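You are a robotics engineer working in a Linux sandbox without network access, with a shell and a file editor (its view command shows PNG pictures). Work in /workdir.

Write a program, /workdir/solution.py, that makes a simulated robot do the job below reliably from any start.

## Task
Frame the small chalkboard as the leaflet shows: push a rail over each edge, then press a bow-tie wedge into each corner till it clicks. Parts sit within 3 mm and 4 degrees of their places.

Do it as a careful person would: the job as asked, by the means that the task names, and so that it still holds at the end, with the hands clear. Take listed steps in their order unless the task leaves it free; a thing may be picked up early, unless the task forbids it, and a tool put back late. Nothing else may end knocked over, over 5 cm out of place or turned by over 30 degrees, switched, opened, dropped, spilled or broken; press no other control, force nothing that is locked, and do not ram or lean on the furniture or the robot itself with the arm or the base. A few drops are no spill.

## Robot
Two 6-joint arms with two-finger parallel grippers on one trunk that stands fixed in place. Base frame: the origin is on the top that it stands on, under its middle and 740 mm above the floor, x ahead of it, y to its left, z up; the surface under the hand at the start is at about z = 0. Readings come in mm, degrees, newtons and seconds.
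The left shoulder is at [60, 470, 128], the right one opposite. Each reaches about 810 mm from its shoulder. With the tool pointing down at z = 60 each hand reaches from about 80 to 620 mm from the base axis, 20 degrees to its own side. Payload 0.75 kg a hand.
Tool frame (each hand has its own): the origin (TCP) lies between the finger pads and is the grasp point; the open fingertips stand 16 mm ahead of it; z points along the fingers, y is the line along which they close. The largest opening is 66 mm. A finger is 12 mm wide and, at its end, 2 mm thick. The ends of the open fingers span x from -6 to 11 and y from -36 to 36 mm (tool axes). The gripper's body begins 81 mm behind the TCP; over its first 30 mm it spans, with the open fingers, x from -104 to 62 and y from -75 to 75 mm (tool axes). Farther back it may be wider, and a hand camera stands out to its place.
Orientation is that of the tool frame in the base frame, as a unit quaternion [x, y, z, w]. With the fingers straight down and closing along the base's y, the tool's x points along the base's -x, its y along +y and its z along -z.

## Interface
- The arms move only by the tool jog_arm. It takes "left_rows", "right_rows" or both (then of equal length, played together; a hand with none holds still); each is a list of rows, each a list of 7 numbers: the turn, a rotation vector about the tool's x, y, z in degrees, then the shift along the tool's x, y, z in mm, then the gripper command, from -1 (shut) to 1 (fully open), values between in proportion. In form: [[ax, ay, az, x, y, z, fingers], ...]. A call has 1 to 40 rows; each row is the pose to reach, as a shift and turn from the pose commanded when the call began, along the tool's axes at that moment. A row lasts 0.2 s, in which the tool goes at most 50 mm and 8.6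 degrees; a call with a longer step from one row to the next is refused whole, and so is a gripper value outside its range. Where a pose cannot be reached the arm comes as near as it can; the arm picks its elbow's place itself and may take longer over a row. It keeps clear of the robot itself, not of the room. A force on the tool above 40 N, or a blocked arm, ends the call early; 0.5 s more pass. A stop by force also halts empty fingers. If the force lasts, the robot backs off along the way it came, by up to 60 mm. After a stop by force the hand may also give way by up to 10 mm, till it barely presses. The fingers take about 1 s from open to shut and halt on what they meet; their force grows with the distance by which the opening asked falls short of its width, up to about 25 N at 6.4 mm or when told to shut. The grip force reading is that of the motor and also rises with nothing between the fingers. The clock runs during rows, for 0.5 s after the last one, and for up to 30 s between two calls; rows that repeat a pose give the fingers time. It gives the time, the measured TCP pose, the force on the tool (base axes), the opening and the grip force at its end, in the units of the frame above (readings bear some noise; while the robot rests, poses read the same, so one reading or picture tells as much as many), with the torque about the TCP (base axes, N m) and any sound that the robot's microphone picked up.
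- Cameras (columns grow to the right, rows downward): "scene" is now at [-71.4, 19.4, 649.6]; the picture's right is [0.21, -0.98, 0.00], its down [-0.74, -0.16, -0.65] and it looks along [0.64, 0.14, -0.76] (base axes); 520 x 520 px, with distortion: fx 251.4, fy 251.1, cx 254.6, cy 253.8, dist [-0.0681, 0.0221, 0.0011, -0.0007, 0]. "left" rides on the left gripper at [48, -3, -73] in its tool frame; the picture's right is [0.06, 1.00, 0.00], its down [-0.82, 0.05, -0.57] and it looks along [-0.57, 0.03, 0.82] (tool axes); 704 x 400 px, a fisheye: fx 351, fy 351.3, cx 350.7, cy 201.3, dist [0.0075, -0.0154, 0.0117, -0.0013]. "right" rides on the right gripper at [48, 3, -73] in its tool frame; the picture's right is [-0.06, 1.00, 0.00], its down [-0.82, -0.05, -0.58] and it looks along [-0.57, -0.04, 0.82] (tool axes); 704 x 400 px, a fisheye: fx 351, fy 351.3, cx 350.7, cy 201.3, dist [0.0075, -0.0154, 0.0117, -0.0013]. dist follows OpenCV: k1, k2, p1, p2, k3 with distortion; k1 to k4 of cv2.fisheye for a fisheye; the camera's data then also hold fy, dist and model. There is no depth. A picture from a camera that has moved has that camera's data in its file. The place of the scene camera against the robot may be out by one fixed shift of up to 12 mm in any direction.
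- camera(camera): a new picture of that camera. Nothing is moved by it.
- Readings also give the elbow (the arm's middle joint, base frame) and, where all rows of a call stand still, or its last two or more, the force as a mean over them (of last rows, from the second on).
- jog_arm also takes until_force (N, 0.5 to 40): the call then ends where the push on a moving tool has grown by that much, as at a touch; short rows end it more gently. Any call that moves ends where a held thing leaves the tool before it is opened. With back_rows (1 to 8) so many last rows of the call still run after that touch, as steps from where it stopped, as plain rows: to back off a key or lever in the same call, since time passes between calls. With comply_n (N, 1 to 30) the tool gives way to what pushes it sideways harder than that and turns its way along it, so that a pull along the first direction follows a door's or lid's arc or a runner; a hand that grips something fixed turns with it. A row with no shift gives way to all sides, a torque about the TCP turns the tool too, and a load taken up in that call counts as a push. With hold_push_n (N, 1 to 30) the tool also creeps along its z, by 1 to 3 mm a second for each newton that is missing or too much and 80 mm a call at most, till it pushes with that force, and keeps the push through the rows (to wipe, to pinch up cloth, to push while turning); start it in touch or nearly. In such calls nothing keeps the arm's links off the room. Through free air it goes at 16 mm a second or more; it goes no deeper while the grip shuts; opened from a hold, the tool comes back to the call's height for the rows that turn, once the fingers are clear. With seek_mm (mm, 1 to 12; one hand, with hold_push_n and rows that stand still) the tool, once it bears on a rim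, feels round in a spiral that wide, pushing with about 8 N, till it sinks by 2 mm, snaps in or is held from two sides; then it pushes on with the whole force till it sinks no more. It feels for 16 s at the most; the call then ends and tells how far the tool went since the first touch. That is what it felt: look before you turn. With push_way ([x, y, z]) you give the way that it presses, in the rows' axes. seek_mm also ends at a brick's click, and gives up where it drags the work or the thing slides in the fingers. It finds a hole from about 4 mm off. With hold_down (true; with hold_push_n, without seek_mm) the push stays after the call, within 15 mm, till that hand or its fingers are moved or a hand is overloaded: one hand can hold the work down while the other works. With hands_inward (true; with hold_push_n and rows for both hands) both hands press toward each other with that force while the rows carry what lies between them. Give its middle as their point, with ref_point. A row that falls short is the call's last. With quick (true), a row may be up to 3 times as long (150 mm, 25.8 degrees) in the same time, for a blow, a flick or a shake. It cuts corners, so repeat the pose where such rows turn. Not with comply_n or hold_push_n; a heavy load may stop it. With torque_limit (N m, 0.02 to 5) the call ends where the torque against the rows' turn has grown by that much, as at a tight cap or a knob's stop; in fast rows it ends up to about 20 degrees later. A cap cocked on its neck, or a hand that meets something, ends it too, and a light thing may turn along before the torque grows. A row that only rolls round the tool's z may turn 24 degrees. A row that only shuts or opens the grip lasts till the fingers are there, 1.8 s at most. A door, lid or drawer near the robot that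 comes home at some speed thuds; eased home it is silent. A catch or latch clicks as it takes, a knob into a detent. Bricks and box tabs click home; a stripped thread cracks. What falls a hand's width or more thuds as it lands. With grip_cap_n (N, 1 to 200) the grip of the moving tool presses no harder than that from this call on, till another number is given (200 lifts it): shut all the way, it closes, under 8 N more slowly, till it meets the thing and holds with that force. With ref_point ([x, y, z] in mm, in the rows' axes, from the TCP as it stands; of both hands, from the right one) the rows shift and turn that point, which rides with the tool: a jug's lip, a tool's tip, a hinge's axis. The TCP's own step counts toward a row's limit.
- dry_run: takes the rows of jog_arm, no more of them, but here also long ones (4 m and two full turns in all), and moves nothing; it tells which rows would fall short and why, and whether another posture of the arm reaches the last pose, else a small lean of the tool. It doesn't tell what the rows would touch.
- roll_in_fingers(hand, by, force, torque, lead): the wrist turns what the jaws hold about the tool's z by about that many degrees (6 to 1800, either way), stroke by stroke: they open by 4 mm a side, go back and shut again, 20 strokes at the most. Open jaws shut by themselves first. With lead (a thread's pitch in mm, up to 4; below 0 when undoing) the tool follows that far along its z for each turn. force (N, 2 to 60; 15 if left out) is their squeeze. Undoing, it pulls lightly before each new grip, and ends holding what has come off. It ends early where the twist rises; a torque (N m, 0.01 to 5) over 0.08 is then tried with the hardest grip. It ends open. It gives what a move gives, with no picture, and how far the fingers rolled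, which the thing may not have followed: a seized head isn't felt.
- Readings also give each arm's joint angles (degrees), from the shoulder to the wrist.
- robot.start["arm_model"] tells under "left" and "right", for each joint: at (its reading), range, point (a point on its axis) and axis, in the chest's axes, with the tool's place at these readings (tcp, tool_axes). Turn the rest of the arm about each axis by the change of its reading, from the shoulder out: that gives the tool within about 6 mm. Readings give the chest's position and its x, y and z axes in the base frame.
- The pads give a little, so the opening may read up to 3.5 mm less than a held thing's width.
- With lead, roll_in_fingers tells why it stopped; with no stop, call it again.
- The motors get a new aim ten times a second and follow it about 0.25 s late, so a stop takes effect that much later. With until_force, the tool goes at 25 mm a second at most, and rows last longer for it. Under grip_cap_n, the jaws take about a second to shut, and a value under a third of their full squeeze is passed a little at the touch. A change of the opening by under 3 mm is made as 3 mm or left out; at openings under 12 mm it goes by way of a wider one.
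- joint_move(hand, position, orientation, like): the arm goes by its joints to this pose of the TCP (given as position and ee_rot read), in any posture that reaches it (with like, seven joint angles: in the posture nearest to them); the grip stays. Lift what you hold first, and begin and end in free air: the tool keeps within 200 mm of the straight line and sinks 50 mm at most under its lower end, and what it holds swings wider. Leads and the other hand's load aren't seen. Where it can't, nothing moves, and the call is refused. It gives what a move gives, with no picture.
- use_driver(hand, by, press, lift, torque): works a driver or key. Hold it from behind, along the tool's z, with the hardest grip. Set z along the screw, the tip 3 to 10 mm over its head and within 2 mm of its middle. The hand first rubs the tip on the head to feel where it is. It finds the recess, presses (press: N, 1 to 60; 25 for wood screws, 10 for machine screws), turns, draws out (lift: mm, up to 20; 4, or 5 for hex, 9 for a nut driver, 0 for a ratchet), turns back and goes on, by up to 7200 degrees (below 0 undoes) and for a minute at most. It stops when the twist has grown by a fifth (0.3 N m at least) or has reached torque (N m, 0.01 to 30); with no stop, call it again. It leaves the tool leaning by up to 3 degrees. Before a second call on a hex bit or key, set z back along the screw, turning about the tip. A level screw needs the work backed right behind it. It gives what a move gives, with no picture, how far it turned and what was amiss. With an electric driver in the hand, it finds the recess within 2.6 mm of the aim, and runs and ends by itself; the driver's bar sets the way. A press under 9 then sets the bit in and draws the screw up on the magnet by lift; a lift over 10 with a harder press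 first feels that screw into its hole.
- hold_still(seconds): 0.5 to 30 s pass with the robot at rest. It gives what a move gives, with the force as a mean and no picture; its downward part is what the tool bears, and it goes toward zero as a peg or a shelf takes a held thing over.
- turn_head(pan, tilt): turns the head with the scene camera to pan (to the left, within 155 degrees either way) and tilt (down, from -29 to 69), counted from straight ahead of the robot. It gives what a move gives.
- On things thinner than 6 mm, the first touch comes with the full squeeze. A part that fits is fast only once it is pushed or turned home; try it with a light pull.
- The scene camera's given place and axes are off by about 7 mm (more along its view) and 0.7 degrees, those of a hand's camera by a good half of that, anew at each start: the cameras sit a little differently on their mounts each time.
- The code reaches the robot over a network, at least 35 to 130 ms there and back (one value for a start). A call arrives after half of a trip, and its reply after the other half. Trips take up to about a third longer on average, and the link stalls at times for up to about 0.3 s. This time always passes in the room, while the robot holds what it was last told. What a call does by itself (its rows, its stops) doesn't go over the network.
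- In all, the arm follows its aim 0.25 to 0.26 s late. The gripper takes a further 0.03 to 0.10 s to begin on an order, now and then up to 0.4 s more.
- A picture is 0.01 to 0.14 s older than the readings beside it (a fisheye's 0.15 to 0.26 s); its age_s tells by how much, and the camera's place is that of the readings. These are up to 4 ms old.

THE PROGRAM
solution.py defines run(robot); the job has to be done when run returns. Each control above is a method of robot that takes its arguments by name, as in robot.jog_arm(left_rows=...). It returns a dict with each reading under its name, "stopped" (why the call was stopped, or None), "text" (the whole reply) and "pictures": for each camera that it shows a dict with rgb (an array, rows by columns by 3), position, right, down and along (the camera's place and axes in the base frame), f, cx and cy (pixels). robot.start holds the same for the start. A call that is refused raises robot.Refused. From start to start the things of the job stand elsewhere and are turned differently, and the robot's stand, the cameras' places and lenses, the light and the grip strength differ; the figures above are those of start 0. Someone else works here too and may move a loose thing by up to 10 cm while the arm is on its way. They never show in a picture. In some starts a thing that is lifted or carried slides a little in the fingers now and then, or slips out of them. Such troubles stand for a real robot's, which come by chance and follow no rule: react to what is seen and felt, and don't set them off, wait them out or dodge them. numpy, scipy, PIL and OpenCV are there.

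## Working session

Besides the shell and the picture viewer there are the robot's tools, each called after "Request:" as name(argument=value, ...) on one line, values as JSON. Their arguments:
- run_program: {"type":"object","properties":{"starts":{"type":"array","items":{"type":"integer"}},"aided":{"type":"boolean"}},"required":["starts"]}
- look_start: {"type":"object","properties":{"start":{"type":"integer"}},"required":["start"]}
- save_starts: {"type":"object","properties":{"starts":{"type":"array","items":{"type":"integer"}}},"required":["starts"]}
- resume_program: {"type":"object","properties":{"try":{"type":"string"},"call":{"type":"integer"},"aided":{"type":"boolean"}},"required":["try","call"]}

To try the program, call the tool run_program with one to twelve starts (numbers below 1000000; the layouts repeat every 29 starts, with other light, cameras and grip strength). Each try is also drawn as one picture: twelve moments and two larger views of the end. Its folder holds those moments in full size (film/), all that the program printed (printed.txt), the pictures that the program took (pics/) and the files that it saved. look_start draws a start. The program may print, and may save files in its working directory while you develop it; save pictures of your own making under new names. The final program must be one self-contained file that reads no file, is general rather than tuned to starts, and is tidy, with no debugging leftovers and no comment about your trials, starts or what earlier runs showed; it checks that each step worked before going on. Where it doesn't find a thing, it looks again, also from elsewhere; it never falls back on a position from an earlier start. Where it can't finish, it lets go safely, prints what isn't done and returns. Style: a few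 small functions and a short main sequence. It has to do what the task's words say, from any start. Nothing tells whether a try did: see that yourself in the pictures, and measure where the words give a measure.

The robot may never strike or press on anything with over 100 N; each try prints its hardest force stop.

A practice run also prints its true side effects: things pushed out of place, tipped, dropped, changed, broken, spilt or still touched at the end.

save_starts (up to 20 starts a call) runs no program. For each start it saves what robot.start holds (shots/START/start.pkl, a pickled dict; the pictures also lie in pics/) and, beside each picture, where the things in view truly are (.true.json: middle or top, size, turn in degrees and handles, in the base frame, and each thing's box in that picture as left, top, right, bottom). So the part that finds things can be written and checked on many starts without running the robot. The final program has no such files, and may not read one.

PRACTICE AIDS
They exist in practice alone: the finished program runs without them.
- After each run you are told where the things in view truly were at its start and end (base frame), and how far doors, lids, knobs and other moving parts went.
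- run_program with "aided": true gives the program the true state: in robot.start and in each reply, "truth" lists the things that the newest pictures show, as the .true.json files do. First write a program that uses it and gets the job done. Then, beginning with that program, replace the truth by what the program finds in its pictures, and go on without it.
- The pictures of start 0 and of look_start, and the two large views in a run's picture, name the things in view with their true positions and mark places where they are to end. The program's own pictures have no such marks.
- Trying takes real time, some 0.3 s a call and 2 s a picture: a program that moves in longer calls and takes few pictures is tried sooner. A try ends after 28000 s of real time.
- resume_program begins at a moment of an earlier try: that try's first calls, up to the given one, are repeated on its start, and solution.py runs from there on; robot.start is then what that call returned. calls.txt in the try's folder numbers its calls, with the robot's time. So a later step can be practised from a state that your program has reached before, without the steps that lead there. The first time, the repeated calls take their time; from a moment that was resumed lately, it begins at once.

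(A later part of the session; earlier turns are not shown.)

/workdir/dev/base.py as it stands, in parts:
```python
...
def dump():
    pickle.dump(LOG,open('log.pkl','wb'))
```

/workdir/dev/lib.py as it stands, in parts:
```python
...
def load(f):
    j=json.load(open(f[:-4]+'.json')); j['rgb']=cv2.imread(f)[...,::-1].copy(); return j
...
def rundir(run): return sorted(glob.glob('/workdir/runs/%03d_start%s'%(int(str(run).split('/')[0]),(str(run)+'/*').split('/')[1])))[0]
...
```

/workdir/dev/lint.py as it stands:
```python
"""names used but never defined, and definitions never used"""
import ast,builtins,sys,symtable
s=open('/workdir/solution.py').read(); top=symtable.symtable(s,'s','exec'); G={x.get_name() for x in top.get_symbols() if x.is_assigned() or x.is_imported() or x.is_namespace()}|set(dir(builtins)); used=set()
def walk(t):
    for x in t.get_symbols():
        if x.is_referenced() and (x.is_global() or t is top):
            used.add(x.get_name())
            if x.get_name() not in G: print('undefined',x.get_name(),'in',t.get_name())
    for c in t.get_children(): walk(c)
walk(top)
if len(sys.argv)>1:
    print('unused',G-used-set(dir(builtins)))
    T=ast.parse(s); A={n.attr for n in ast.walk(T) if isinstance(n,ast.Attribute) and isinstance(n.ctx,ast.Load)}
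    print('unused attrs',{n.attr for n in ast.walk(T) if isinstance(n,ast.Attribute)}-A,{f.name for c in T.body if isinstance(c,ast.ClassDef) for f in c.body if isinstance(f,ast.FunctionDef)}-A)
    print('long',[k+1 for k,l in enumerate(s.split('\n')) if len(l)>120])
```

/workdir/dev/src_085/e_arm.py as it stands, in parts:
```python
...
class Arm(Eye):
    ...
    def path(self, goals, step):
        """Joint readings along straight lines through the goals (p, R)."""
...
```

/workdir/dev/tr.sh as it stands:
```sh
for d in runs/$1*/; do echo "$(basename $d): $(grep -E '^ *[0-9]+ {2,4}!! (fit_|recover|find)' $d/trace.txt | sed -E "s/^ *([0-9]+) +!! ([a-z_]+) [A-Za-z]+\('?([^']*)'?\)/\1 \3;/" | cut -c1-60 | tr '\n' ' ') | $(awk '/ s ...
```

```bash
cd /workdir; bash dev/tr.sh 087 | cut -c1-700; cd dev; cat > t119.py <<'E'
from lib import *
d=rundir('86/186'); fs=sorted((f for f in glob.glob(d+'/pics/*.png') if not os.path.basename(f).startswith('000')),key=lambda f:int(os.path.basename(f).split('_')[0]))
for k in (1,2,9,10,14,33,38,39,40,52,62,64):
    rgb=cv2.GaussianBlur(load(fs[k])['rgb'].astype(np.float32),(0,0),.7)+4; r,g,b=np.log(rgb).transpose(2,0,1)
    green=(r-g<-.08)&(b<g)&(g>3.8); lit=g>3.8
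    print(k,green.sum(),[round(float(np.median(v[green])),2) for v in (r-g,b-g,g)] if green.any() else '','pct r-g of lit',np.percentile((r-g)[lit],[.5,2,5,10,20,50]).round(3))
E
python t119.py
```

```text
087_start186: 145 a part slipped in the fingers; 182 a part slipped out of the fingers; 203 the fingers missed a part; 222 the fingers met something beside a part; 241 the fingers met something beside a part; 260 the fingers met something beside a part; 279 the fingers met something beside a part; 298 the fingers met something beside a part; 319 the fingers met something beside a part; 338 the fingers met something beside a part; 360 the fingers met something beside a part; 379 the fingers met something beside a part;  | 
1 1944 [-0.08, -0.21, 4.62] pct r-g of lit [-0.08 -0.08 -0.07 -0.06 -0.05  0.12]
2 368 [-0.08, -0.22, 4.74] pct r-g of lit [-0.08 -0.07 -0.06 -0.06 -0.05  0.09]
9 683 [-0.08, -0.22, 4.61] pct r-g of lit [-0.08 -0.07 -0.07 -0.06 -0.05 -0.02]
10 276 [-0.08, -0.22, 4.67] pct r-g of lit [-0.07 -0.07 -0.06 -0.06 -0.04  0.1 ]
14 249 [-0.08, -0.22, 4.72] pct r-g of lit [-0.07 -0.07 -0.06 -0.06 -0.04  0.1 ]
33 934 [-0.08, -0.22, 4.49] pct r-g of lit [-0.08 -0.07 -0.07 -0.06 -0.05  0.08]
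38 807 [-0.08, -0.22, 4.57] pct r-g of lit [-0.08 -0.07 -0.07 -0.06 -0.05 -0.03]
39 469 [-0.08, -0.22, 4.66] pct r-g of lit [-0.08 -0.07 -0.06 -0.06 -0.05 -0.  ]
40 8 [-0.08, -0.23, 4.02] pct r-g of lit [-0.05 -0.04 -0.03 -0.01  0.09  0.14]
52 1200 [-0.08, -0.21, 4.73] pct r-g of lit [-0.08 -0.08 -0.07 -0.07 -0.06 -0.04]
62 0  pct r-g of lit [-0.05 -0.04 -0.02  0.    0.08  0.15]
64 1 [-0.08, -0.23, 4.08] pct r-g of lit [-0.05 -0.04 -0.03 -0.02 -0.    0.13]
```

```bash
cd /workdir/dev; cat > t120.py <<'E'
from lib import *
out=[]
def ref(rgb):
    r,g,b=np.log(cv2.GaussianBlur(rgb.astype(np.float32),(0,0),.7)[::2,::2]+4).transpose(2,0,1)
    res=[]
    lit=(b<g)&(g>3.8)
    for lim in (-.08,max(-.08,np.percentile((r-g)[lit],1)+.06) if lit.any() else 9):
        m=lit&(r-g<lim); n=4*m.sum()
        if n<500: m=m|True
        res+=[n,*[np.median(v[m]) for v in(r-g,b-g,g)]]
    return res
for d in sorted(glob.glob('/workdir/runs/0[678]*_start*')):
    if not os.path.exists(d+'/log.pkl') or d[14:17]<'064': continue
    for l in pickle.load(open(d+'/log.pkl','rb'))[::3]:
        out.append((d[14:17]+'/'+d[23:],l['arm'],l['call'],ref(cv2.imdecode(l['data']['png'],1)[...,::-1])))
    for f in sorted(glob.glob(d+'/pics/*scene.png'))[1:2]: out.append((d[14:17]+'/'+d[23:],'scene',0,ref(cv2.imread(f)[...,::-1])))
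pickle.dump(out,open('white.pkl','wb'))
E
time python t120.py; cat > t121.py <<'E'
from lib import *
import collections
D=pickle.load(open('white.pkl','rb')); G=collections.defaultdict(list)
for run,cam,call,r in D: G[run,cam].append(r)
G={k:np.array(v) for k,v in G.items()}
for cam in('scene','left','right'):
    M=np.array([np.median(v[:,5:7],0) for k,v in G.items() if k[1]==cam]); print(cam,len(M),'r-g',np.percentile(M[:,0],[0,5,50,95,99,100]),'b-g',np.percentile(M[:,1],[0,5,50,95,99,100]))
A=np.array([d[3] for d in D]); print(len(A),'few old',(A[:,0]<500).sum(),'few new',(A[:,4]<500).sum(),'changed>.02',(abs(A[:,1:3]-A[:,5:7]).max(1)>.02).sum())
for k,v in G.items():
    if len(v)<4: continue
    m=np.median(v[:,5:7],0); o=abs(v[:,1:3]-m).max(1); n=abs(v[:,5:7]-m).max(1)
    if (o>.07).sum() or (n>.07).sum(): print(k,m,'n',len(v),'off old',(o>.07).sum(),'%.2f'%o.max(),'new',(n>.07).sum(),'%.2f'%n.max())
E
python t121.py | head -40
```

```text
scene 146 r-g [-0.31 -0.25 -0.19 -0.13 -0.11 -0.07] b-g [-0.2  -0.17 -0.13 -0.06 -0.02 -0.02]
left 147 r-g [-0.32 -0.24 -0.18 -0.12 -0.08 -0.05] b-g [-0.22 -0.19 -0.12 -0.06 -0.03 -0.01]
right 145 r-g [-0.27 -0.24 -0.18 -0.12 -0.09 -0.08] b-g [-0.2  -0.17 -0.12 -0.05 -0.02 -0.01]
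5405 few old 9 few new 1 changed>.02 50
('065/46', 'left') [-0.17 -0.1 ] n 24 off old 1 0.07 new 1 0.07
('068/80', 'left') [-0.09 -0.22] n 38 off old 2 0.07 new 0 0.05
('075/114', 'left') [-0.32 -0.01] n 27 off old 2 0.13 new 2 0.13
('082/141', 'left') [-0.17 -0.14] n 30 off old 2 0.08 new 2 0.08
('083/148', 'left') [-0.12 -0.17] n 42 off old 0 0.07 new 1 0.07
('087/186', 'left') [-0.05 -0.2 ] n 20 off old 8 0.22 new 0 0.03
real	0m47.970s
user	0m37.150s
sys	0m8.963s
```

```bash
cd /workdir && cat src/c_pictures.py && ls dev | head -200 | tr '\n' ' '
```

```text
# ---------------------------------------------------------------- pictures

def above(value, limit, softness):
    return 0.5 + 0.5 * np.tanh((value - limit) / (2 * softness))


def sample(image, uv):
    uv = uv.astype(np.float32)
    return cv2.remap(image, uv[..., 0], uv[..., 1], cv2.INTER_LINEAR, borderValue=np.nan)


class Picture:
    """A picture with its lens and a map (0 to 1) for each material."""

    def __init__(self, data):
        self.data = data
        self.R = np.array([data['right'], data['down'], data['along']], float).T
        self.R = Rotation.from_matrix(self.R).as_matrix()
        self.p = np.array(data['position'], float)
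        self.rgb = cv2.GaussianBlur(data['rgb'].astype(np.float32), (0, 0), 0.7) + 4
        r, g, b = np.log(self.rgb).transpose(2, 0, 1)
        green = (r - g < -0.08) & (b < g) & (g > 3.8)
        if green.sum() < 500:
            green[:] = True
        red, blue, light = (v - np.median(v[green]) for v in (r - g, b - g, g))
        close_up = data['model'] == 'fisheye'
        glint_on_wood = close_up * above(red - blue, 0.16, 0.02) * above(white_tophat(light, 15), 0.2, 0.03)
        # Sunlight makes the mat yellower than it is in the shade, and from afar the dark wood too.
        sun_on_mat = np.clip(-blue, 0, 0.12)
        sun_on_walnut = 0 if close_up else np.clip(-0.6 * (light + 0.55), 0, 0.3)
        self.maps = {
            'light': light,
            'mat': above(sun_on_mat - red, -0.09, 0.02),
            'dark': above(-light, 0.3, 0.06),
            'brown': np.maximum(above(red, 0.25, 0.035), glint_on_wood),
            'brass': above(-blue - red / 2, 0.18, 0.03),
            'walnut': (above(red - blue, 0.17, 0.03) * above(blue + sun_on_walnut, -0.22, 0.03)
                       * above(-light, 0.25, 0.07)),
            'slate': above(red, 0.08, 0.02) * above(blue, 0.03, 0.03) * above(-light, 0.25, 0.06)}

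    def pixels(self, X):
        """Pixels of points given in the camera's frame."""
        d, k = self.data, self.data['dist']
        x, y, z = np.moveaxis(X, -1, 0)
        if d['model'] == 'fisheye':
            r = np.hypot(x, y) + 1e-9
            t = np.arctan2(r, z)
            gain = t * np.polyval([*k[::-1], 1], t * t) / r
            u, v = x * gain, y * gain
        else:
            x, y = x / np.maximum(z, 1), y / np.maximum(z, 1)
            r2 = x * x + y * y
            gain = np.polyval([k[4], k[1], k[0], 1], r2)
            u = x * gain + 2 * k[2] * x * y + k[3] * (r2 + 2 * x * x)
            v = y * gain + 2 * k[3] * x * y + k[2] * (r2 + 2 * y * y)
        return np.stack([u * d['f'] + d['cx'], v * d['fy'] + d['cy']], -1)

    def hide(self, points, margin):
        """Marks the hull of points (camera's frame) as not seen."""
        hull = cv2.convexHull(np.int32(np.round(self.pixels(points))))
        for image in self.maps.values():
            cv2.fillConvexPoly(image, hull, np.nan)
            cv2.polylines(image, [hull], True, np.nan, 2 * margin)

    def from_above(self, material, grid, z):
        """A material's map over a grid of places at height z; NaN where it is not seen."""
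        points = np.dstack([grid, np.full(grid.shape[:2], z)])
        return sample(self.maps[material], self.pixels((points - self.p) @ self.R))

    def edges(self, shape, R, t, others, reach):
        """Finds the contour of a shape at (R, t), among others, within reach pixels.

        Gives the points found, their pixels and normals, and the points that could have been seen."""
        X = shape.points @ R.T + t
        i = shape.outline(-R.T @ t) & (~shape.is_rim | (reach <= 6))
        for other, M, origin in others:
            # An edge does not show in front of a thing of its own colour either.
            depth = np.where(shape.is_rim | (other is not shape), 1, 3)[:, None]
            i &= ~other.hides((X * depth - origin) @ M, -origin @ M)
        i = np.flatnonzero(i)
        if not len(i):
            return i, np.zeros((0, 2)), np.zeros((0, 2)), i
        X = X[i]
        uv = self.pixels(X)
        normal = (self.pixels(X + 0.1 * shape.along[i] @ R.T) - uv)[:, ::-1] * [1, -1]
        outward = self.pixels(X + 0.1 * (shape.face + shape.next_face)[i] @ R.T) - uv
        normal *= (np.sign((normal * outward).sum(1)) / (norm(normal) + 1e-9))[:, None]
        s = np.arange(-reach - 3, reach + 3.1, 0.5)
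        lines = uv[:, None] + normal[:, None] * s[:, None]
        profile = np.where(shape.is_rim[i, None], 2 * sample(self.maps['light'], lines),
                           sample(self.maps[shape.material], lines))
        drop = -7.5 * gaussian_filter1d(profile, 2.5, order=1, mode='nearest', truncate=2.4)
        in_view = i[np.isfinite(drop[:, len(s) // 2])]
        colours = np.nan_to_num(sample(self.rgb, lines))
        slope = norm(gaussian_filter1d(colours, 1.2, axis=1, order=1, mode='nearest'))
        # A wedge's faces take on the colour of what is near, so right at its contour any contrast counts.
        drop = np.nan_to_num(np.maximum(drop, slope / 13) if shape is WEDGE and reach <= 6 else drop)
        rows, columns = np.arange(len(uv)), np.arange(len(s))
        k = np.argmax(drop * np.exp(-0.5 * (s / reach)**2) * (abs(s) <= reach), 1)
        peak = np.argmax(slope * (abs(columns - k[:, None]) <= 3), 1).clip(1, len(s) - 2)
        a, b, c = (slope[rows, peak + step] for step in (-1, 0, 1))
        found = (drop[rows, k] > 0.3) & (b >= a) & (b >= c)
        offset = s[peak] + 0.25 * (a - c) / np.minimum(a - 2 * b + c, -1e-6)
        return i[found], (uv + normal * offset[:, None])[found], normal[found], in_view


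def fit(picture, placed, x0, cov, reach, count=1, hint=0.0):
    """Refines the estimate (x0, cov), from x0 + hint on, till the first count things placed(x) match the picture.

    A thing is (shape, R, t). Gives the new estimate, the share of their contours that fits, and for
    the first thing that share among its lengthwise edges and among its other ones."""
    x, x0, prior = np.append(x0 + hint, 0.0), np.append(x0, 0.0), np.linalg.inv(block_diag(cov, 0.25))
    for reach in [r for r in (36, 24, 16, 10, 6, 4, 3, 2) if r <= reach]:
        things = placed(x[:-1])
        edges = [picture.edges(*things[k], things[:k] + things[k + 1:], reach) for k in range(count)]

        def misses(x):
            return [((picture.pixels(shape.points[i] @ R.T + t) - uv) * normal).sum(1) + x[-1]
                    for (shape, R, t), (i, uv, normal, _) in zip(placed(x[:-1]), edges)]

        miss = np.concatenate(misses(x))
        J = np.array([np.concatenate(misses(x + step)) - miss for step in 0.01 * np.eye(len(x))]).T / 0.01
        scale, start = max(0.5, reach / 6), x
        for _ in range(8):
            weighted = J.T / (1 + ((miss + J @ (x - start)) / scale)**2) / max(1.25, scale)**2
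            information = prior + weighted @ J
            x = start + np.linalg.solve(information, prior @ (x0 - start) - weighted @ miss)
    fitting, in_view = [e[0][abs(miss) < 1.2] for miss, e in zip(misses(x), edges)], [e[3] for e in edges]
    lengthwise = abs(things[0][0].along[:, 0]) > 0.9
    share = sum(map(len, fitting)) / max(sum(map(len, in_view)), 20)
    shares = [kind[fitting[0]].sum() / max(kind[in_view[0]].sum(), 8) for kind in (lengthwise, ~lengthwise)]
    return x[:-1], np.linalg.inv(information)[:-1, :-1], share, shares


def ends_seen(picture, rail, *others):
    """Whether the ends of a rail (shape, R, t) match the picture when they may shift a little on their own."""
    _, R, t = rail
    x, _, share, _ = fit(picture, lambda x: [(ENDS, R, t + R[:, :2] @ x), *others], np.zeros(2), 2 * np.eye(2), 6)
    return share > 0.5 and norm(x) < 3


def grid_around(centre, radius, cell):
    steps = np.arange(-(radius // cell), radius // cell + 1) * cell
    return np.stack(np.meshgrid(centre[0] + steps, centre[1] + steps), -1)


def stencil(shape, yaw, cell, grow=0.0):
    """Top view of a shape, grown by some mm, as a small map."""
    half = int((norm(np.array(shape.footprint)).max() + 14) / cell)
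    image = np.zeros((8 * half + 4, 8 * half + 4), np.float32)
    corners = np.int32((np.array(shape.footprint) @ rz(yaw)[:2, :2].T * 4 / cell + 4 * half + 1.5) * 16)
    cv2.fillPoly(image, [corners], 1, shift=4)
    if grow:
        cv2.polylines(image, [corners], True, 1, int(8 * grow / cell), shift=4)
    return cv2.resize(image, None, fx=0.25, fy=0.25, interpolation=cv2.INTER_AREA)


def search(picture, shape, centre, radius, others=(), yaws=None, cell=2.0):
    """Yields (score, pose) of a shape's matches within radius of centre, the best first."""
    heights, period, step, gap = {BOARD: ([10], 90, 3, 0), RAIL: ([1, 11, 20], 360, 3, 0),
                                  WEDGE: ([7], 180, 12, 5)}[shape]
    grid = grid_around(centre, radius + norm(np.array(shape.footprint)).max() + 14, cell)
    solid = np.min([picture.from_above(shape.material, grid, z) for z in heights], 0)
    bare = picture.from_above('mat', grid, heights[0]) - solid / 2 if shape is WEDGE else 1 - solid
    solid, bare = np.nan_to_num(solid - 0.5), np.nan_to_num(bare - 0.5)
    if shape is BOARD:
        solid = grey_closing(solid, 9)  # wipes out the lettering
    best, best_yaw = np.full(solid.shape, -1.0), np.zeros(solid.shape)
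    for yaw in np.arange(*(yaws or (0, period)), step):
        inside = stencil(shape, yaw, cell)
        ring = stencil(shape, yaw, cell, gap + 9) - stencil(shape, yaw, cell, gap)
        score = cv2.filter2D(solid, -1, inside / inside.sum()) + cv2.filter2D(bare, -1, ring / ring.sum())
        best_yaw[score > best] = yaw
        best = np.maximum(best, score)
    best[(norm(grid - centre[:2]) > radius) | (grid[..., 0] < 50)] = -1
    for part in others:
        best[covered(grid, part.shape, part.pose, 16 if part.shape is shape else 6)] = -1
    while True:
        at = np.unravel_index(best.argmax(), best.shape)
        pose = np.append(grid[at], best_yaw[at])
        yield best[at], pose
        best[covered(grid, shape, pose, 16)] = -1


def covered(points, shape, pose, margin):
    """Which of the points (x, y) lie within a margin of the box round a shape."""
    local = (points[..., :2] - pose[:2]) @ rz(pose[2])[:2, :2]
    return (abs(local) <= np.max(np.abs(shape.footprint), 0) + margin).all(-1)


base.py blobs.pkl cal5.pkl cal5b.pkl ctl0.py e1.py e10.py e11.py e12.py e13.py e14.py e15.py e2.py e3.py e4.py e5.py e6.py e7.py e8.py e9.py final_077.py final_086.py fit0.py glare.pkl go.py go1.py go2.py go3.py h.pkl head.pkl hooks.py ins.pkl k1.py kin0.py kin1.py l3.png l5.png l9.png lay.py lay2.py lay3.py lib.py lint.py loc_nosun.pkl loc_nosun_oldblob.pkl loc_sun.pkl locates.pkl locates2.pkl low.py m1.png m2.png mid.py mksnap.sh mkwedgeset.py mont.py pv.py q.py reachmap.py s.sh sc0.png sc12.png sc24.png shares.py sinks.pkl snap.py src_035 src_038 src_039 src_048 src_055 src_059 src_064 src_067 src_068 src_074 src_076 src_083 src_085 studs.pkl sub.py sum.py t1.py t10.py t100.py t101.py t102.py t103.py t104.py t11.py t110.py t111.py t112.py t113.py t114.py t115.py t116.py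 t117.py t118.py t119.py t12.py t120.py t121.py t13.py t14.py t15.py t16.py t17.py t18.py t19.py t2.py t20.py t21.py t22.py t23.py t24.py t25.py t26.py t27.py t28.py t29.py t3.py t30.py t31.py t32.py t33.py t34.py t35.py t36.py t37.py t38.py t39.py t4.py t40.py t5.py t50.py t51.py t52.py t53.py t54.py t55.py t6.py t60.py t61.py t62.py t63.py t64.py t65.pkl t65.py t66.py t67.py t7.py t70.py t71.pkl t71.py t72.py t73.py t74.py t75.py t76.py t77.py t78.pkl t78.py t79.py t8.py t80.py t81.py t82.py t83.py t84.py t85.py t86.py t87.py t88.py t89.py t9.py t90.py t91.py t92.py t93.py t94.py t95.py t96.py t97.py t98.py t99.py tr.sh v.py vis0.py walnut.pkl wedgeset.pkl white.pkl 
```

```bash
cd /workdir && cat dev/t121.py && cat build.sh && wc -l src/*.py
```

```text
from lib import *
import collections
D=pickle.load(open('white.pkl','rb')); G=collections.defaultdict(list)
for run,cam,call,r in D: G[run,cam].append(r)
G={k:np.array(v) for k,v in G.items()}
for cam in('scene','left','right'):
    M=np.array([np.median(v[:,5:7],0) for k,v in G.items() if k[1]==cam]); print(cam,len(M),'r-g',np.percentile(M[:,0],[0,5,50,95,99,100]),'b-g',np.percentile(M[:,1],[0,5,50,95,99,100]))
A=np.array([d[3] for d in D]); print(len(A),'few old',(A[:,0]<500).sum(),'few new',(A[:,4]<500).sum(),'changed>.02',(abs(A[:,1:3]-A[:,5:7]).max(1)>.02).sum())
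for k,v in G.items():
    if len(v)<4: continue
    m=np.median(v[:,5:7],0); o=abs(v[:,1:3]-m).max(1); n=abs(v[:,5:7]-m).max(1)
    if (o>.07).sum() or (n>.07).sum(): print(k,m,'n',len(v),'off old',(o>.07).sum(),'%.2f'%o.max(),'new',(n>.07).sum(),'%.2f'%n.max())
#!/bin/bash
cd /workdir; cat src/[a-y]_*.py "$@" > solution.py; python -m py_compile solution.py && wc -l solution.py
python dev/lint.py
  104 src/a_geometry.py
   86 src/b_shapes.py
  190 src/c_pictures.py
  194 src/d_world.py
  277 src/e_arm.py
  158 src/f_finding.py
  257 src/g_handling.py
  161 src/h_fallen.py
  202 src/i_job.py
   45 src/j_main.py
 1674 total
```

```bash
cd /workdir && cat dev/t120.py && cd dev && python t121.py
```

```text
from lib import *
out=[]
def ref(rgb):
    r,g,b=np.log(cv2.GaussianBlur(rgb.astype(np.float32),(0,0),.7)[::2,::2]+4).transpose(2,0,1)
    res=[]
    lit=(b<g)&(g>3.8)
    for lim in (-.08,max(-.08,np.percentile((r-g)[lit],1)+.06) if lit.any() else 9):
        m=lit&(r-g<lim); n=4*m.sum()
        if n<500: m=m|True
        res+=[n,*[np.median(v[m]) for v in(r-g,b-g,g)]]
    return res
for d in sorted(glob.glob('/workdir/runs/0[678]*_start*')):
    if not os.path.exists(d+'/log.pkl') or d[14:17]<'064': continue
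    for l in pickle.load(open(d+'/log.pkl','rb'))[::3]:
        out.append((d[14:17]+'/'+d[23:],l['arm'],l['call'],ref(cv2.imdecode(l['data']['png'],1)[...,::-1])))
    for f in sorted(glob.glob(d+'/pics/*scene.png'))[1:2]: out.append((d[14:17]+'/'+d[23:],'scene',0,ref(cv2.imread(f)[...,::-1])))
pickle.dump(out,open('white.pkl','wb'))
scene 146 r-g [-0.31 -0.25 -0.19 -0.13 -0.11 -0.07] b-g [-0.2  -0.17 -0.13 -0.06 -0.02 -0.02]
left 147 r-g [-0.32 -0.24 -0.18 -0.12 -0.08 -0.05] b-g [-0.22 -0.19 -0.12 -0.06 -0.03 -0.01]
right 145 r-g [-0.27 -0.24 -0.18 -0.12 -0.09 -0.08] b-g [-0.2  -0.17 -0.12 -0.05 -0.02 -0.01]
5405 few old 9 few new 1 changed>.02 50
('065/46', 'left') [-0.17 -0.1 ] n 24 off old 1 0.07 new 1 0.07
('068/80', 'left') [-0.09 -0.22] n 38 off old 2 0.07 new 0 0.05
('075/114', 'left') [-0.32 -0.01] n 27 off old 2 0.13 new 2 0.13
('082/141', 'left') [-0.17 -0.14] n 30 off old 2 0.08 new 2 0.08
('083/148', 'left') [-0.12 -0.17] n 42 off old 0 0.07 new 1 0.07
('087/186', 'left') [-0.05 -0.2 ] n 20 off old 8 0.22 new 0 0.03
```

```bash
cd /workdir && cat src/a_geometry.py src/b_shapes.py src/d_world.py
```

```text
"""Frames the chalkboard: four rails over its edges, then a wedge into each corner.

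The head camera finds the parts. Each hand camera calibrates its arm on the board and
measures every part again before and after it is touched. The left hand assembles; the
right hand only brings over what the left cannot reach. Units: mm, degrees, newtons.
"""
import contextlib
import copy
import itertools
import random

import cv2
import numpy as np
from scipy.linalg import block_diag
from scipy.ndimage import (distance_transform_edt, gaussian_filter1d, grey_closing, map_coordinates, maximum_filter,
                           white_tophat)
from scipy.spatial import ConvexHull
from scipy.spatial.transform import Rotation


class Trouble(Exception):
    """A step did not work."""


# ---------------------------------------------------------------- geometry

def turn(vector):
    return cv2.Rodrigues(np.radians(np.asarray(vector, float)))[0]


def rotvec(R):
    return Rotation.from_matrix(R).as_rotvec(degrees=True)


def rx(a):
    return turn([a, 0, 0])


def ry(a):
    return turn([0, a, 0])


def rz(a):
    return turn([0, 0, a])


def wrap(a, period=360):
    return (a + period / 2) % period - period / 2


def bearing(v):
    return np.degrees(np.arctan2(v[1], v[0]))


def norm(v):
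    return np.linalg.norm(v, axis=-1)


def on_mat(pose, z=0.0):
    """The point at height z over a pose (x, y, yaw)."""
    return np.array([pose[0], pose[1], z])


def shifted(pose, x, y, yaw=0.0):
    """The pose that lies at (x, y, yaw) as seen from the given one."""
    return pose + rz(pose[2]) @ [x, y, yaw]


def relative(pose, to):
    x, y, yaw = rz(-to[2]) @ (pose - to)
    return np.array([x, y, wrap(yaw)])


UP = np.array([0.0, 0.0, 1.0])
DOWN = np.diag([-1.0, 1.0, -1.0])
SHOULDER = np.array([60.0, 470.0, 128.0])
UPPER_ARM = np.array([59.55, 0.0, 300.04])
FOREARM, HAND = 300.0, 199.75
FLANGE = ry(-90) @ DOWN


def forward(side, q):
    """Tool position and axes at the joint angles q; side is 1 (left) or -1."""
    base = rz(-side * q[0])
    fore = base @ ry(q[1] + q[2] - 90)
    R = fore @ rx(-side * q[3]) @ ry(q[4]) @ rx(-side * q[5]) @ FLANGE
    wrist = SHOULDER * [1, side, 1] + base @ ry(q[1]) @ UPPER_ARM + FOREARM * fore[:, 0]
    return wrist + HAND * R[:, 2], R


def inverse(side, p, R):
    """Joint angles for a tool pose; beyond its reach the arm is stretched out."""
    d = p - HAND * R[:, 2] - SHOULDER * [1, side, 1]
    upper = norm(UPPER_ARM)
    span = min(norm(d), upper + FOREARM - 1e-6)
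    crank = np.arctan2(UPPER_ARM[0], UPPER_ARM[2])
    lift = np.arccos((upper**2 + span**2 - FOREARM**2) / (2 * upper * span))
    bend = np.arccos((upper**2 + FOREARM**2 - span**2) / (2 * upper * FOREARM))
    q2, q3 = np.degrees([np.arctan2(norm(d[:2]), d[2]) - lift - crank, np.pi - bend + crank])
    M = (rz(bearing(d)) @ ry(q2 + q3 - 90)).T @ R @ FLANGE.T
    return np.array([-side * bearing(d), q2, q3, -side * bearing([-M[2, 0], M[1, 0]]),
                     np.degrees(np.arccos(M[0, 0])), -side * bearing([M[0, 2], M[0, 1]])])


# ---------------------------------------------------------------- shapes

class Shape:
    """Points along the edges of a thing made of convex pieces (which may join at x = 0)."""

    def __init__(self, material, pieces, spacing, footprint=None, rims=()):
        self.material, self.footprint, self.pieces = material, footprint, np.array(pieces)
        self.middle = UP * self.pieces[..., 2].max() / 2
        self.hull = np.unique(ConvexHull(np.vstack(pieces)).equations.round(4), axis=0)
        edges = []
        for corners in map(np.array, pieces):
            hull = ConvexHull(corners)
            faces = hull.equations[:, :3]
            for i, k in itertools.product(range(len(faces)), range(3)):
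                j = hull.neighbors[i, k]
                a, b = corners[np.delete(hull.simplices[i], k)]
                if j > i and faces[i] @ faces[j] < 0.9999 and (a[0] or b[0]):
                    edges.append((a, b, faces[i], faces[j], False))
        for rim in map(np.array, rims):
            for a, b in zip(rim, rim[1:]):
                inward = rim.mean(0) - (a + b) / 2
                edges.append((a, b, UP, inward / norm(inward) - UP, True))
        rows = []
        for a, b, *rest in edges:
            n = max(1, int(norm(b - a) / (1 if rest[-1] else spacing)))
            rows += [(a + (b - a) * (k + 0.5) / n, (b - a) / norm(b - a), *rest) for k in range(n)]
        self.points, self.along, self.face, self.next_face, self.is_rim = map(np.array, zip(*rows))

    def only(self, kept):
        """The same shape with just some of its points."""
        shape = copy.copy(self)
        for name in 'points', 'along', 'face', 'next_face', 'is_rim':
            setattr(shape, name, getattr(self, name)[kept])
        return shape

    def outline(self, eye):
        """Which of the points lie on a contour as seen from eye."""
        sight = eye - self.points
        return self.is_rim | ((sight * self.face).sum(1) * (sight * self.next_face).sum(1) < 0)

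    def distance(self, points):
        """About how far points in the shape's frame are outside it."""
        return (points @ self.hull[:, :3].T + self.hull[:, 3]).max(-1)

    def hides(self, points, eye):
        """Which of the points are behind the shape or right beside it, as seen from eye."""
        rate = (eye - points) @ self.hull[:, :3].T + 1e-9
        crossing = (1.5 - points @ self.hull[:, :3].T - self.hull[:, 3]) / rate
        return np.where(rate < 0, crossing, 0).max(1).clip(0) < np.where(rate > 0, crossing, 1).min(1)


def pocket_rim(end):
    """Rim of the half socket in the mitre at one end (1 or -1) of a rail."""
    corners = [(5.25, 0), (9.2, 14.2), (-9.2, 14.2), (-5.25, 0)]
    return [[end * x, y, 22] for x, y, _ in (shifted(np.array([90, 2, 135]), *c) for c in corners)]


def wedge_half(end):
    """Corners of one half of a wedge, which is chamfered above and below."""
    return [[end * x, sign * (4.97 + x * 0.29 - inset), z] for z, inset in ((0, 1.4), (1.4, 0), (12.7, 0), (14, 1.3))
            for x in (0, 14.05 - inset) for sign in (-1, 1)]


def finger_tip(sign, width):
    """Corners of the last 30 mm of a finger, in the tool frame."""
    return [[x, sign * (width / 2 + y), z]
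            for xs, ys, z in [((9.1, -0.8), (-0.56, 1.06), 16), ((14.4, -14.1), (3.56, 16.5), -14)]
            for x in xs for y in ys]


RAIL_PROFILE = [(-18, 0), (18, 0), (18, 19.8), (15.8, 22), (-15.8, 22), (-18, 19.8)]
BOARD = Shape('slate', [list(itertools.product((-80, 80), (-80, 80), (6, 10)))], 5,
              [(-80, -80), (80, -80), (80, 80), (-80, 80)])
RAIL = Shape('brown', [[(end * (92 - y), y, z) for end in (-1, 1) for y, z in RAIL_PROFILE]], 4,
             [(-110, -18), (110, -18), (74, 18), (-74, 18)], [pocket_rim(1), pocket_rim(-1)])
POCKETS = [RAIL.only(RAIL.is_rim & (end * RAIL.points[:, 0] > 0)) for end in (1, -1)]
ENDS = RAIL.only(abs(RAIL.along[:, 0]) < 0.9)
WEDGE = Shape('walnut', [wedge_half(1), wedge_half(-1)], 1.5,
              [(-14, -9), (0, -5), (14, -9), (14, 9), (0, 5), (-14, 9)])
FINGERS = Shape('dark', [finger_tip(sign, 66) for sign in (-1, 1)], 2)
TIP = np.array([4.0, 0.0, 17.9])
HAND_POINTS = np.array([(x, sign * y, z) for sign in (-1, 1) for x, y, z in [
    (4, 27, 10), (-14, 37, -14), (14, 37, -14), (-28, 43, -60), (28, 43, -60), (-25, 75, -81), (25, 75, -81),
    (62, 10, -73), (-65, 35, -100), (-104, 35, -105), (-104, 35, -145), (45, 45, -200), (-45, 45, -200)]])


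# ---------------------------------------------------------------- what is known

class World:
    """One joint estimate of the robot's errors and of the parts' poses, and what else stands about."""

    def __init__(self, robot):
        self.robot, self.x, self.cov = robot, np.zeros(0), np.zeros((0, 0))
        self.board, self.parts, self.rails, self.wedges = None, [], {}, {}
        self.room, self.stray, self.phantoms, self.clicks, self.aims = None, None, [], 0, dict.fromkeys(EDGES, 0)
        self.left, self.right, self.head = Arm(self, 'left'), Arm(self, 'right'), Head(self)

    def add(self, sigmas):
        self.x = np.append(self.x, np.zeros(len(sigmas)))
        self.cov = block_diag(self.cov, np.diag(np.square(sigmas)))
        return slice(len(self.x) - len(sigmas), len(self.x))

    def frame(self):
        return [self.board, *self.rails.values()]

    def loose(self, shape=None):
        placed = self.frame() + list(self.wedges.values())
        return [part for part in self.parts if part not in placed and shape in (None, part.shape)]

    def others(self, part):
        return [other for other in self.parts if other is not part]

    def allow_shift(self, sigma):
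        for part in self.frame():
            part.put(part.pose, sigma)

    def home(self, edge, out=0.0):
        """The pose of the rail of an edge, or that many mm short of it."""
        return shifted(shifted(self.board.pose, 0, 0, edge), 0, -92 - out)

    def centre_board(self):
        """Once its edges are hidden in the rails, the board is where they are."""
        offs = [relative(shifted(rail.pose, 0, 92, -edge), self.board.pose) for edge, rail in self.rails.items()]
        if (np.ptp(offs, axis=0) < [7, 7, 3]).all():
            self.board.put(shifted(self.board.pose, *np.median(offs, 0)), 0.5)

    def meeting(self, corner):
        """The two rails of a corner, which is named after the edge that it follows."""
        return self.rails[corner], self.rails[(corner + 90) % 360]

    def pockets(self, corner):
        """The wedge's pose in a corner by each of its two rails."""
        return [shifted(rail.pose, 90 * end, 2, 45 * end) for rail, end in zip(self.meeting(corner), (1, -1))]

    def socket(self, corner):
        one, other = self.pockets(corner)
        return shifted(one, *relative(other, one) / 2)


class Part:
    """A thing that lies flat at height z, with its pose (x, y, yaw) kept in the world's estimate."""

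    def __init__(self, world, shape, pose):
        self.world, self.shape, self.slot = world, shape, world.add(np.zeros(3))
        self.z, self.missed, self.tried = 0.0, False, []
        self.put(pose, 6)

    @property
    def pose(self):
        return self.world.x[self.slot].copy()

    def put(self, pose, sigma):
        """The part may have moved: it is now about at pose."""
        world = self.world
        world.x[self.slot] = pose
        world.cov[self.slot, self.slot] += np.diag([1, 1, 9 if self.shape is WEDGE else 0.5]) * sigma**2
        if self not in world.parts:
            world.parts.append(self)

    def points(self, pose=None):
        pose = self.pose if pose is None else pose
        return self.shape.points @ rz(pose[2]).T + on_mat(pose, self.z)

    def distance(self, points):
        return self.shape.distance((points - on_mat(self.pose, self.z)) @ rz(self.pose[2]))


def misfit(part, goal):
    """About how far the ends of a rail, or the board's corners, are from where they belong."""
    return norm(relative(part.pose, goal) * [1, 1, 1.6])


class Room:
    """The free space round all that is neither mat nor part, from one picture of the head camera."""
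    CELL, LEVEL = 5.0, 10.0

    def __init__(self, picture, parts):
        self.grid = grid_around((340, 130), 700, self.CELL)
        levels = np.arange(0, 300, self.LEVEL)
        standing = np.ones(self.grid.shape[:2], bool)
        for part in parts:
            standing &= ~covered(self.grid, part.shape, part.pose, 12)
        height = np.zeros(standing.shape)
        for z in levels:
            standing &= picture.from_above('mat', self.grid, z) < 0.2
            height += self.LEVEL * standing
        # Low things may be open at their edge, so they count as high as what is right behind it.
        low = (height > 25) & (height <= 200)
        height = np.where(low, maximum_filter(height * low, 13), height * (height > 200))
        # The tall things are leaflets, which lean back from their foot.
        behind_foot = np.zeros(height.shape)
        for k in range(1, height.shape[1]):
            behind_foot[:, k] = (behind_foot[:, k - 1] + self.CELL) * (height[:, k] > 0)
        beyond_mat = (height[:, abs(self.grid[0, :, 0] - 420) < 220] > 200).mean(1) > 0.9
        height = np.where(height > 200, np.minimum(height, 2 * behind_foot), height)
        # What stands on the next table keeps back from its edge.
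        height[beyond_mat] = np.minimum(height, 0.8 * self.CELL * distance_transform_edt(height))[beyond_mat]
        self.free = self.CELL * np.array([distance_transform_edt(height <= z) - distance_transform_edt(height > z)
                                          for z in levels - self.LEVEL * (levels > 0)], np.float32)

    def clearance(self, points):
        """Level distance from each point to the nearest obstacle of its height."""
        cells = (points - on_mat(self.grid[0, 0])) / [self.CELL, self.CELL, self.LEVEL]
        return map_coordinates(self.free, np.moveaxis(cells, -1, 0)[[2, 1, 0]], order=1, mode='nearest')


class Eye:
    """A camera whose errors are part of the world's estimate."""
    load = None

    def in_hand(self):
        return [self.load.seen()] if self.load else []

    def measure(self, picture, reach, part=None, offset=(0, 0)):
        """Fits the frame, and a part if one is given, to a picture; tells whether they are really there.

        The offset tells about how far from their places they seem to lie."""
        world, n = self.world, len(self.world.x)
        parts = list(dict.fromkeys([part or world.board] + world.frame()))
        everything = list(dict.fromkeys(parts + world.parts))
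        in_hand = self.in_hand()

        def placed(x):
            p, R = self.camera(x)
            p, R = p + x[n:n + 3], turn(x[n + 3:]) @ R
            return [(part.shape, R.T @ rz(x[part.slot][2]), R.T @ (on_mat(x[part.slot], part.z) - p))
                    for part in everything] + in_hand

        jitter = np.diag(np.square([0.3] * 3 + [0.1] * 3))
        x, cov, share, shares = fit(picture, placed, np.append(world.x, np.zeros(6)), block_diag(world.cov, jitter),
                                    reach, len(parts), -np.pad(offset, (n, 4)))
        if not part:
            good = share > 0.5
        elif part.shape is RAIL:
            good = shares[0] > 0.3 and ends_seen(picture, *placed(x))
        else:
            # In a socket, a wedge's side may be lost in its shadow.
            good = min(shares) > 0.33 or part.z > 0 and shares[1] > 0.8
        if good:
            world.x, world.cov = x[:n].copy(), cov[:n, :n]
            picture.p, picture.R = self.camera()
        return good

    def measure_socket(self, picture, corner):
        """Measures the frame, and then each half of one socket by its rim alone."""
        rails = self.world.meeting(corner)

        def placed(x):
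            p, R = self.camera()
            return [(pocket, R.T @ rz(rail.pose[2]), R.T @ (on_mat(rail.pose[:2] + shift) - p))
                    for pocket, rail, shift in zip(POCKETS, rails, x.reshape(2, 2))] + self.in_hand()

        for sigma, reach in (1.2, 10), (5, 36):
            self.world.allow_shift(sigma)
            self.measure(picture, reach)
            x, _, share, _ = fit(picture, placed, np.zeros(4), np.eye(4), 6, 2)
            if share > 0.65:
                for rail, shift in zip(rails, x.reshape(2, 2)):
                    rail.put(rail.pose + [*shift, 0], 0.3)
                return True
        return False


class Head(Eye):
    def __init__(self, world):
        self.world, self.slot = world, world.add([9.0] * 3 + [0.7] * 3)
        self.pan = world.robot.start['head pan, tilt'][0]

    def picture(self, pan=0, tilt=55):
        self.world.robot.turn_head(pan=self.pan + pan, tilt=tilt)
        picture = Picture(self.world.robot.camera(camera='scene')['pictures']['scene'])
        self.stated = picture.p, picture.R
        picture.p, picture.R = self.camera()
        return picture

    def camera(self, x=None):
        errors = (self.world.x if x is None else x)[self.slot]
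        return self.stated[0] + errors[:3], self.stated[1] @ turn(errors[3:])
```

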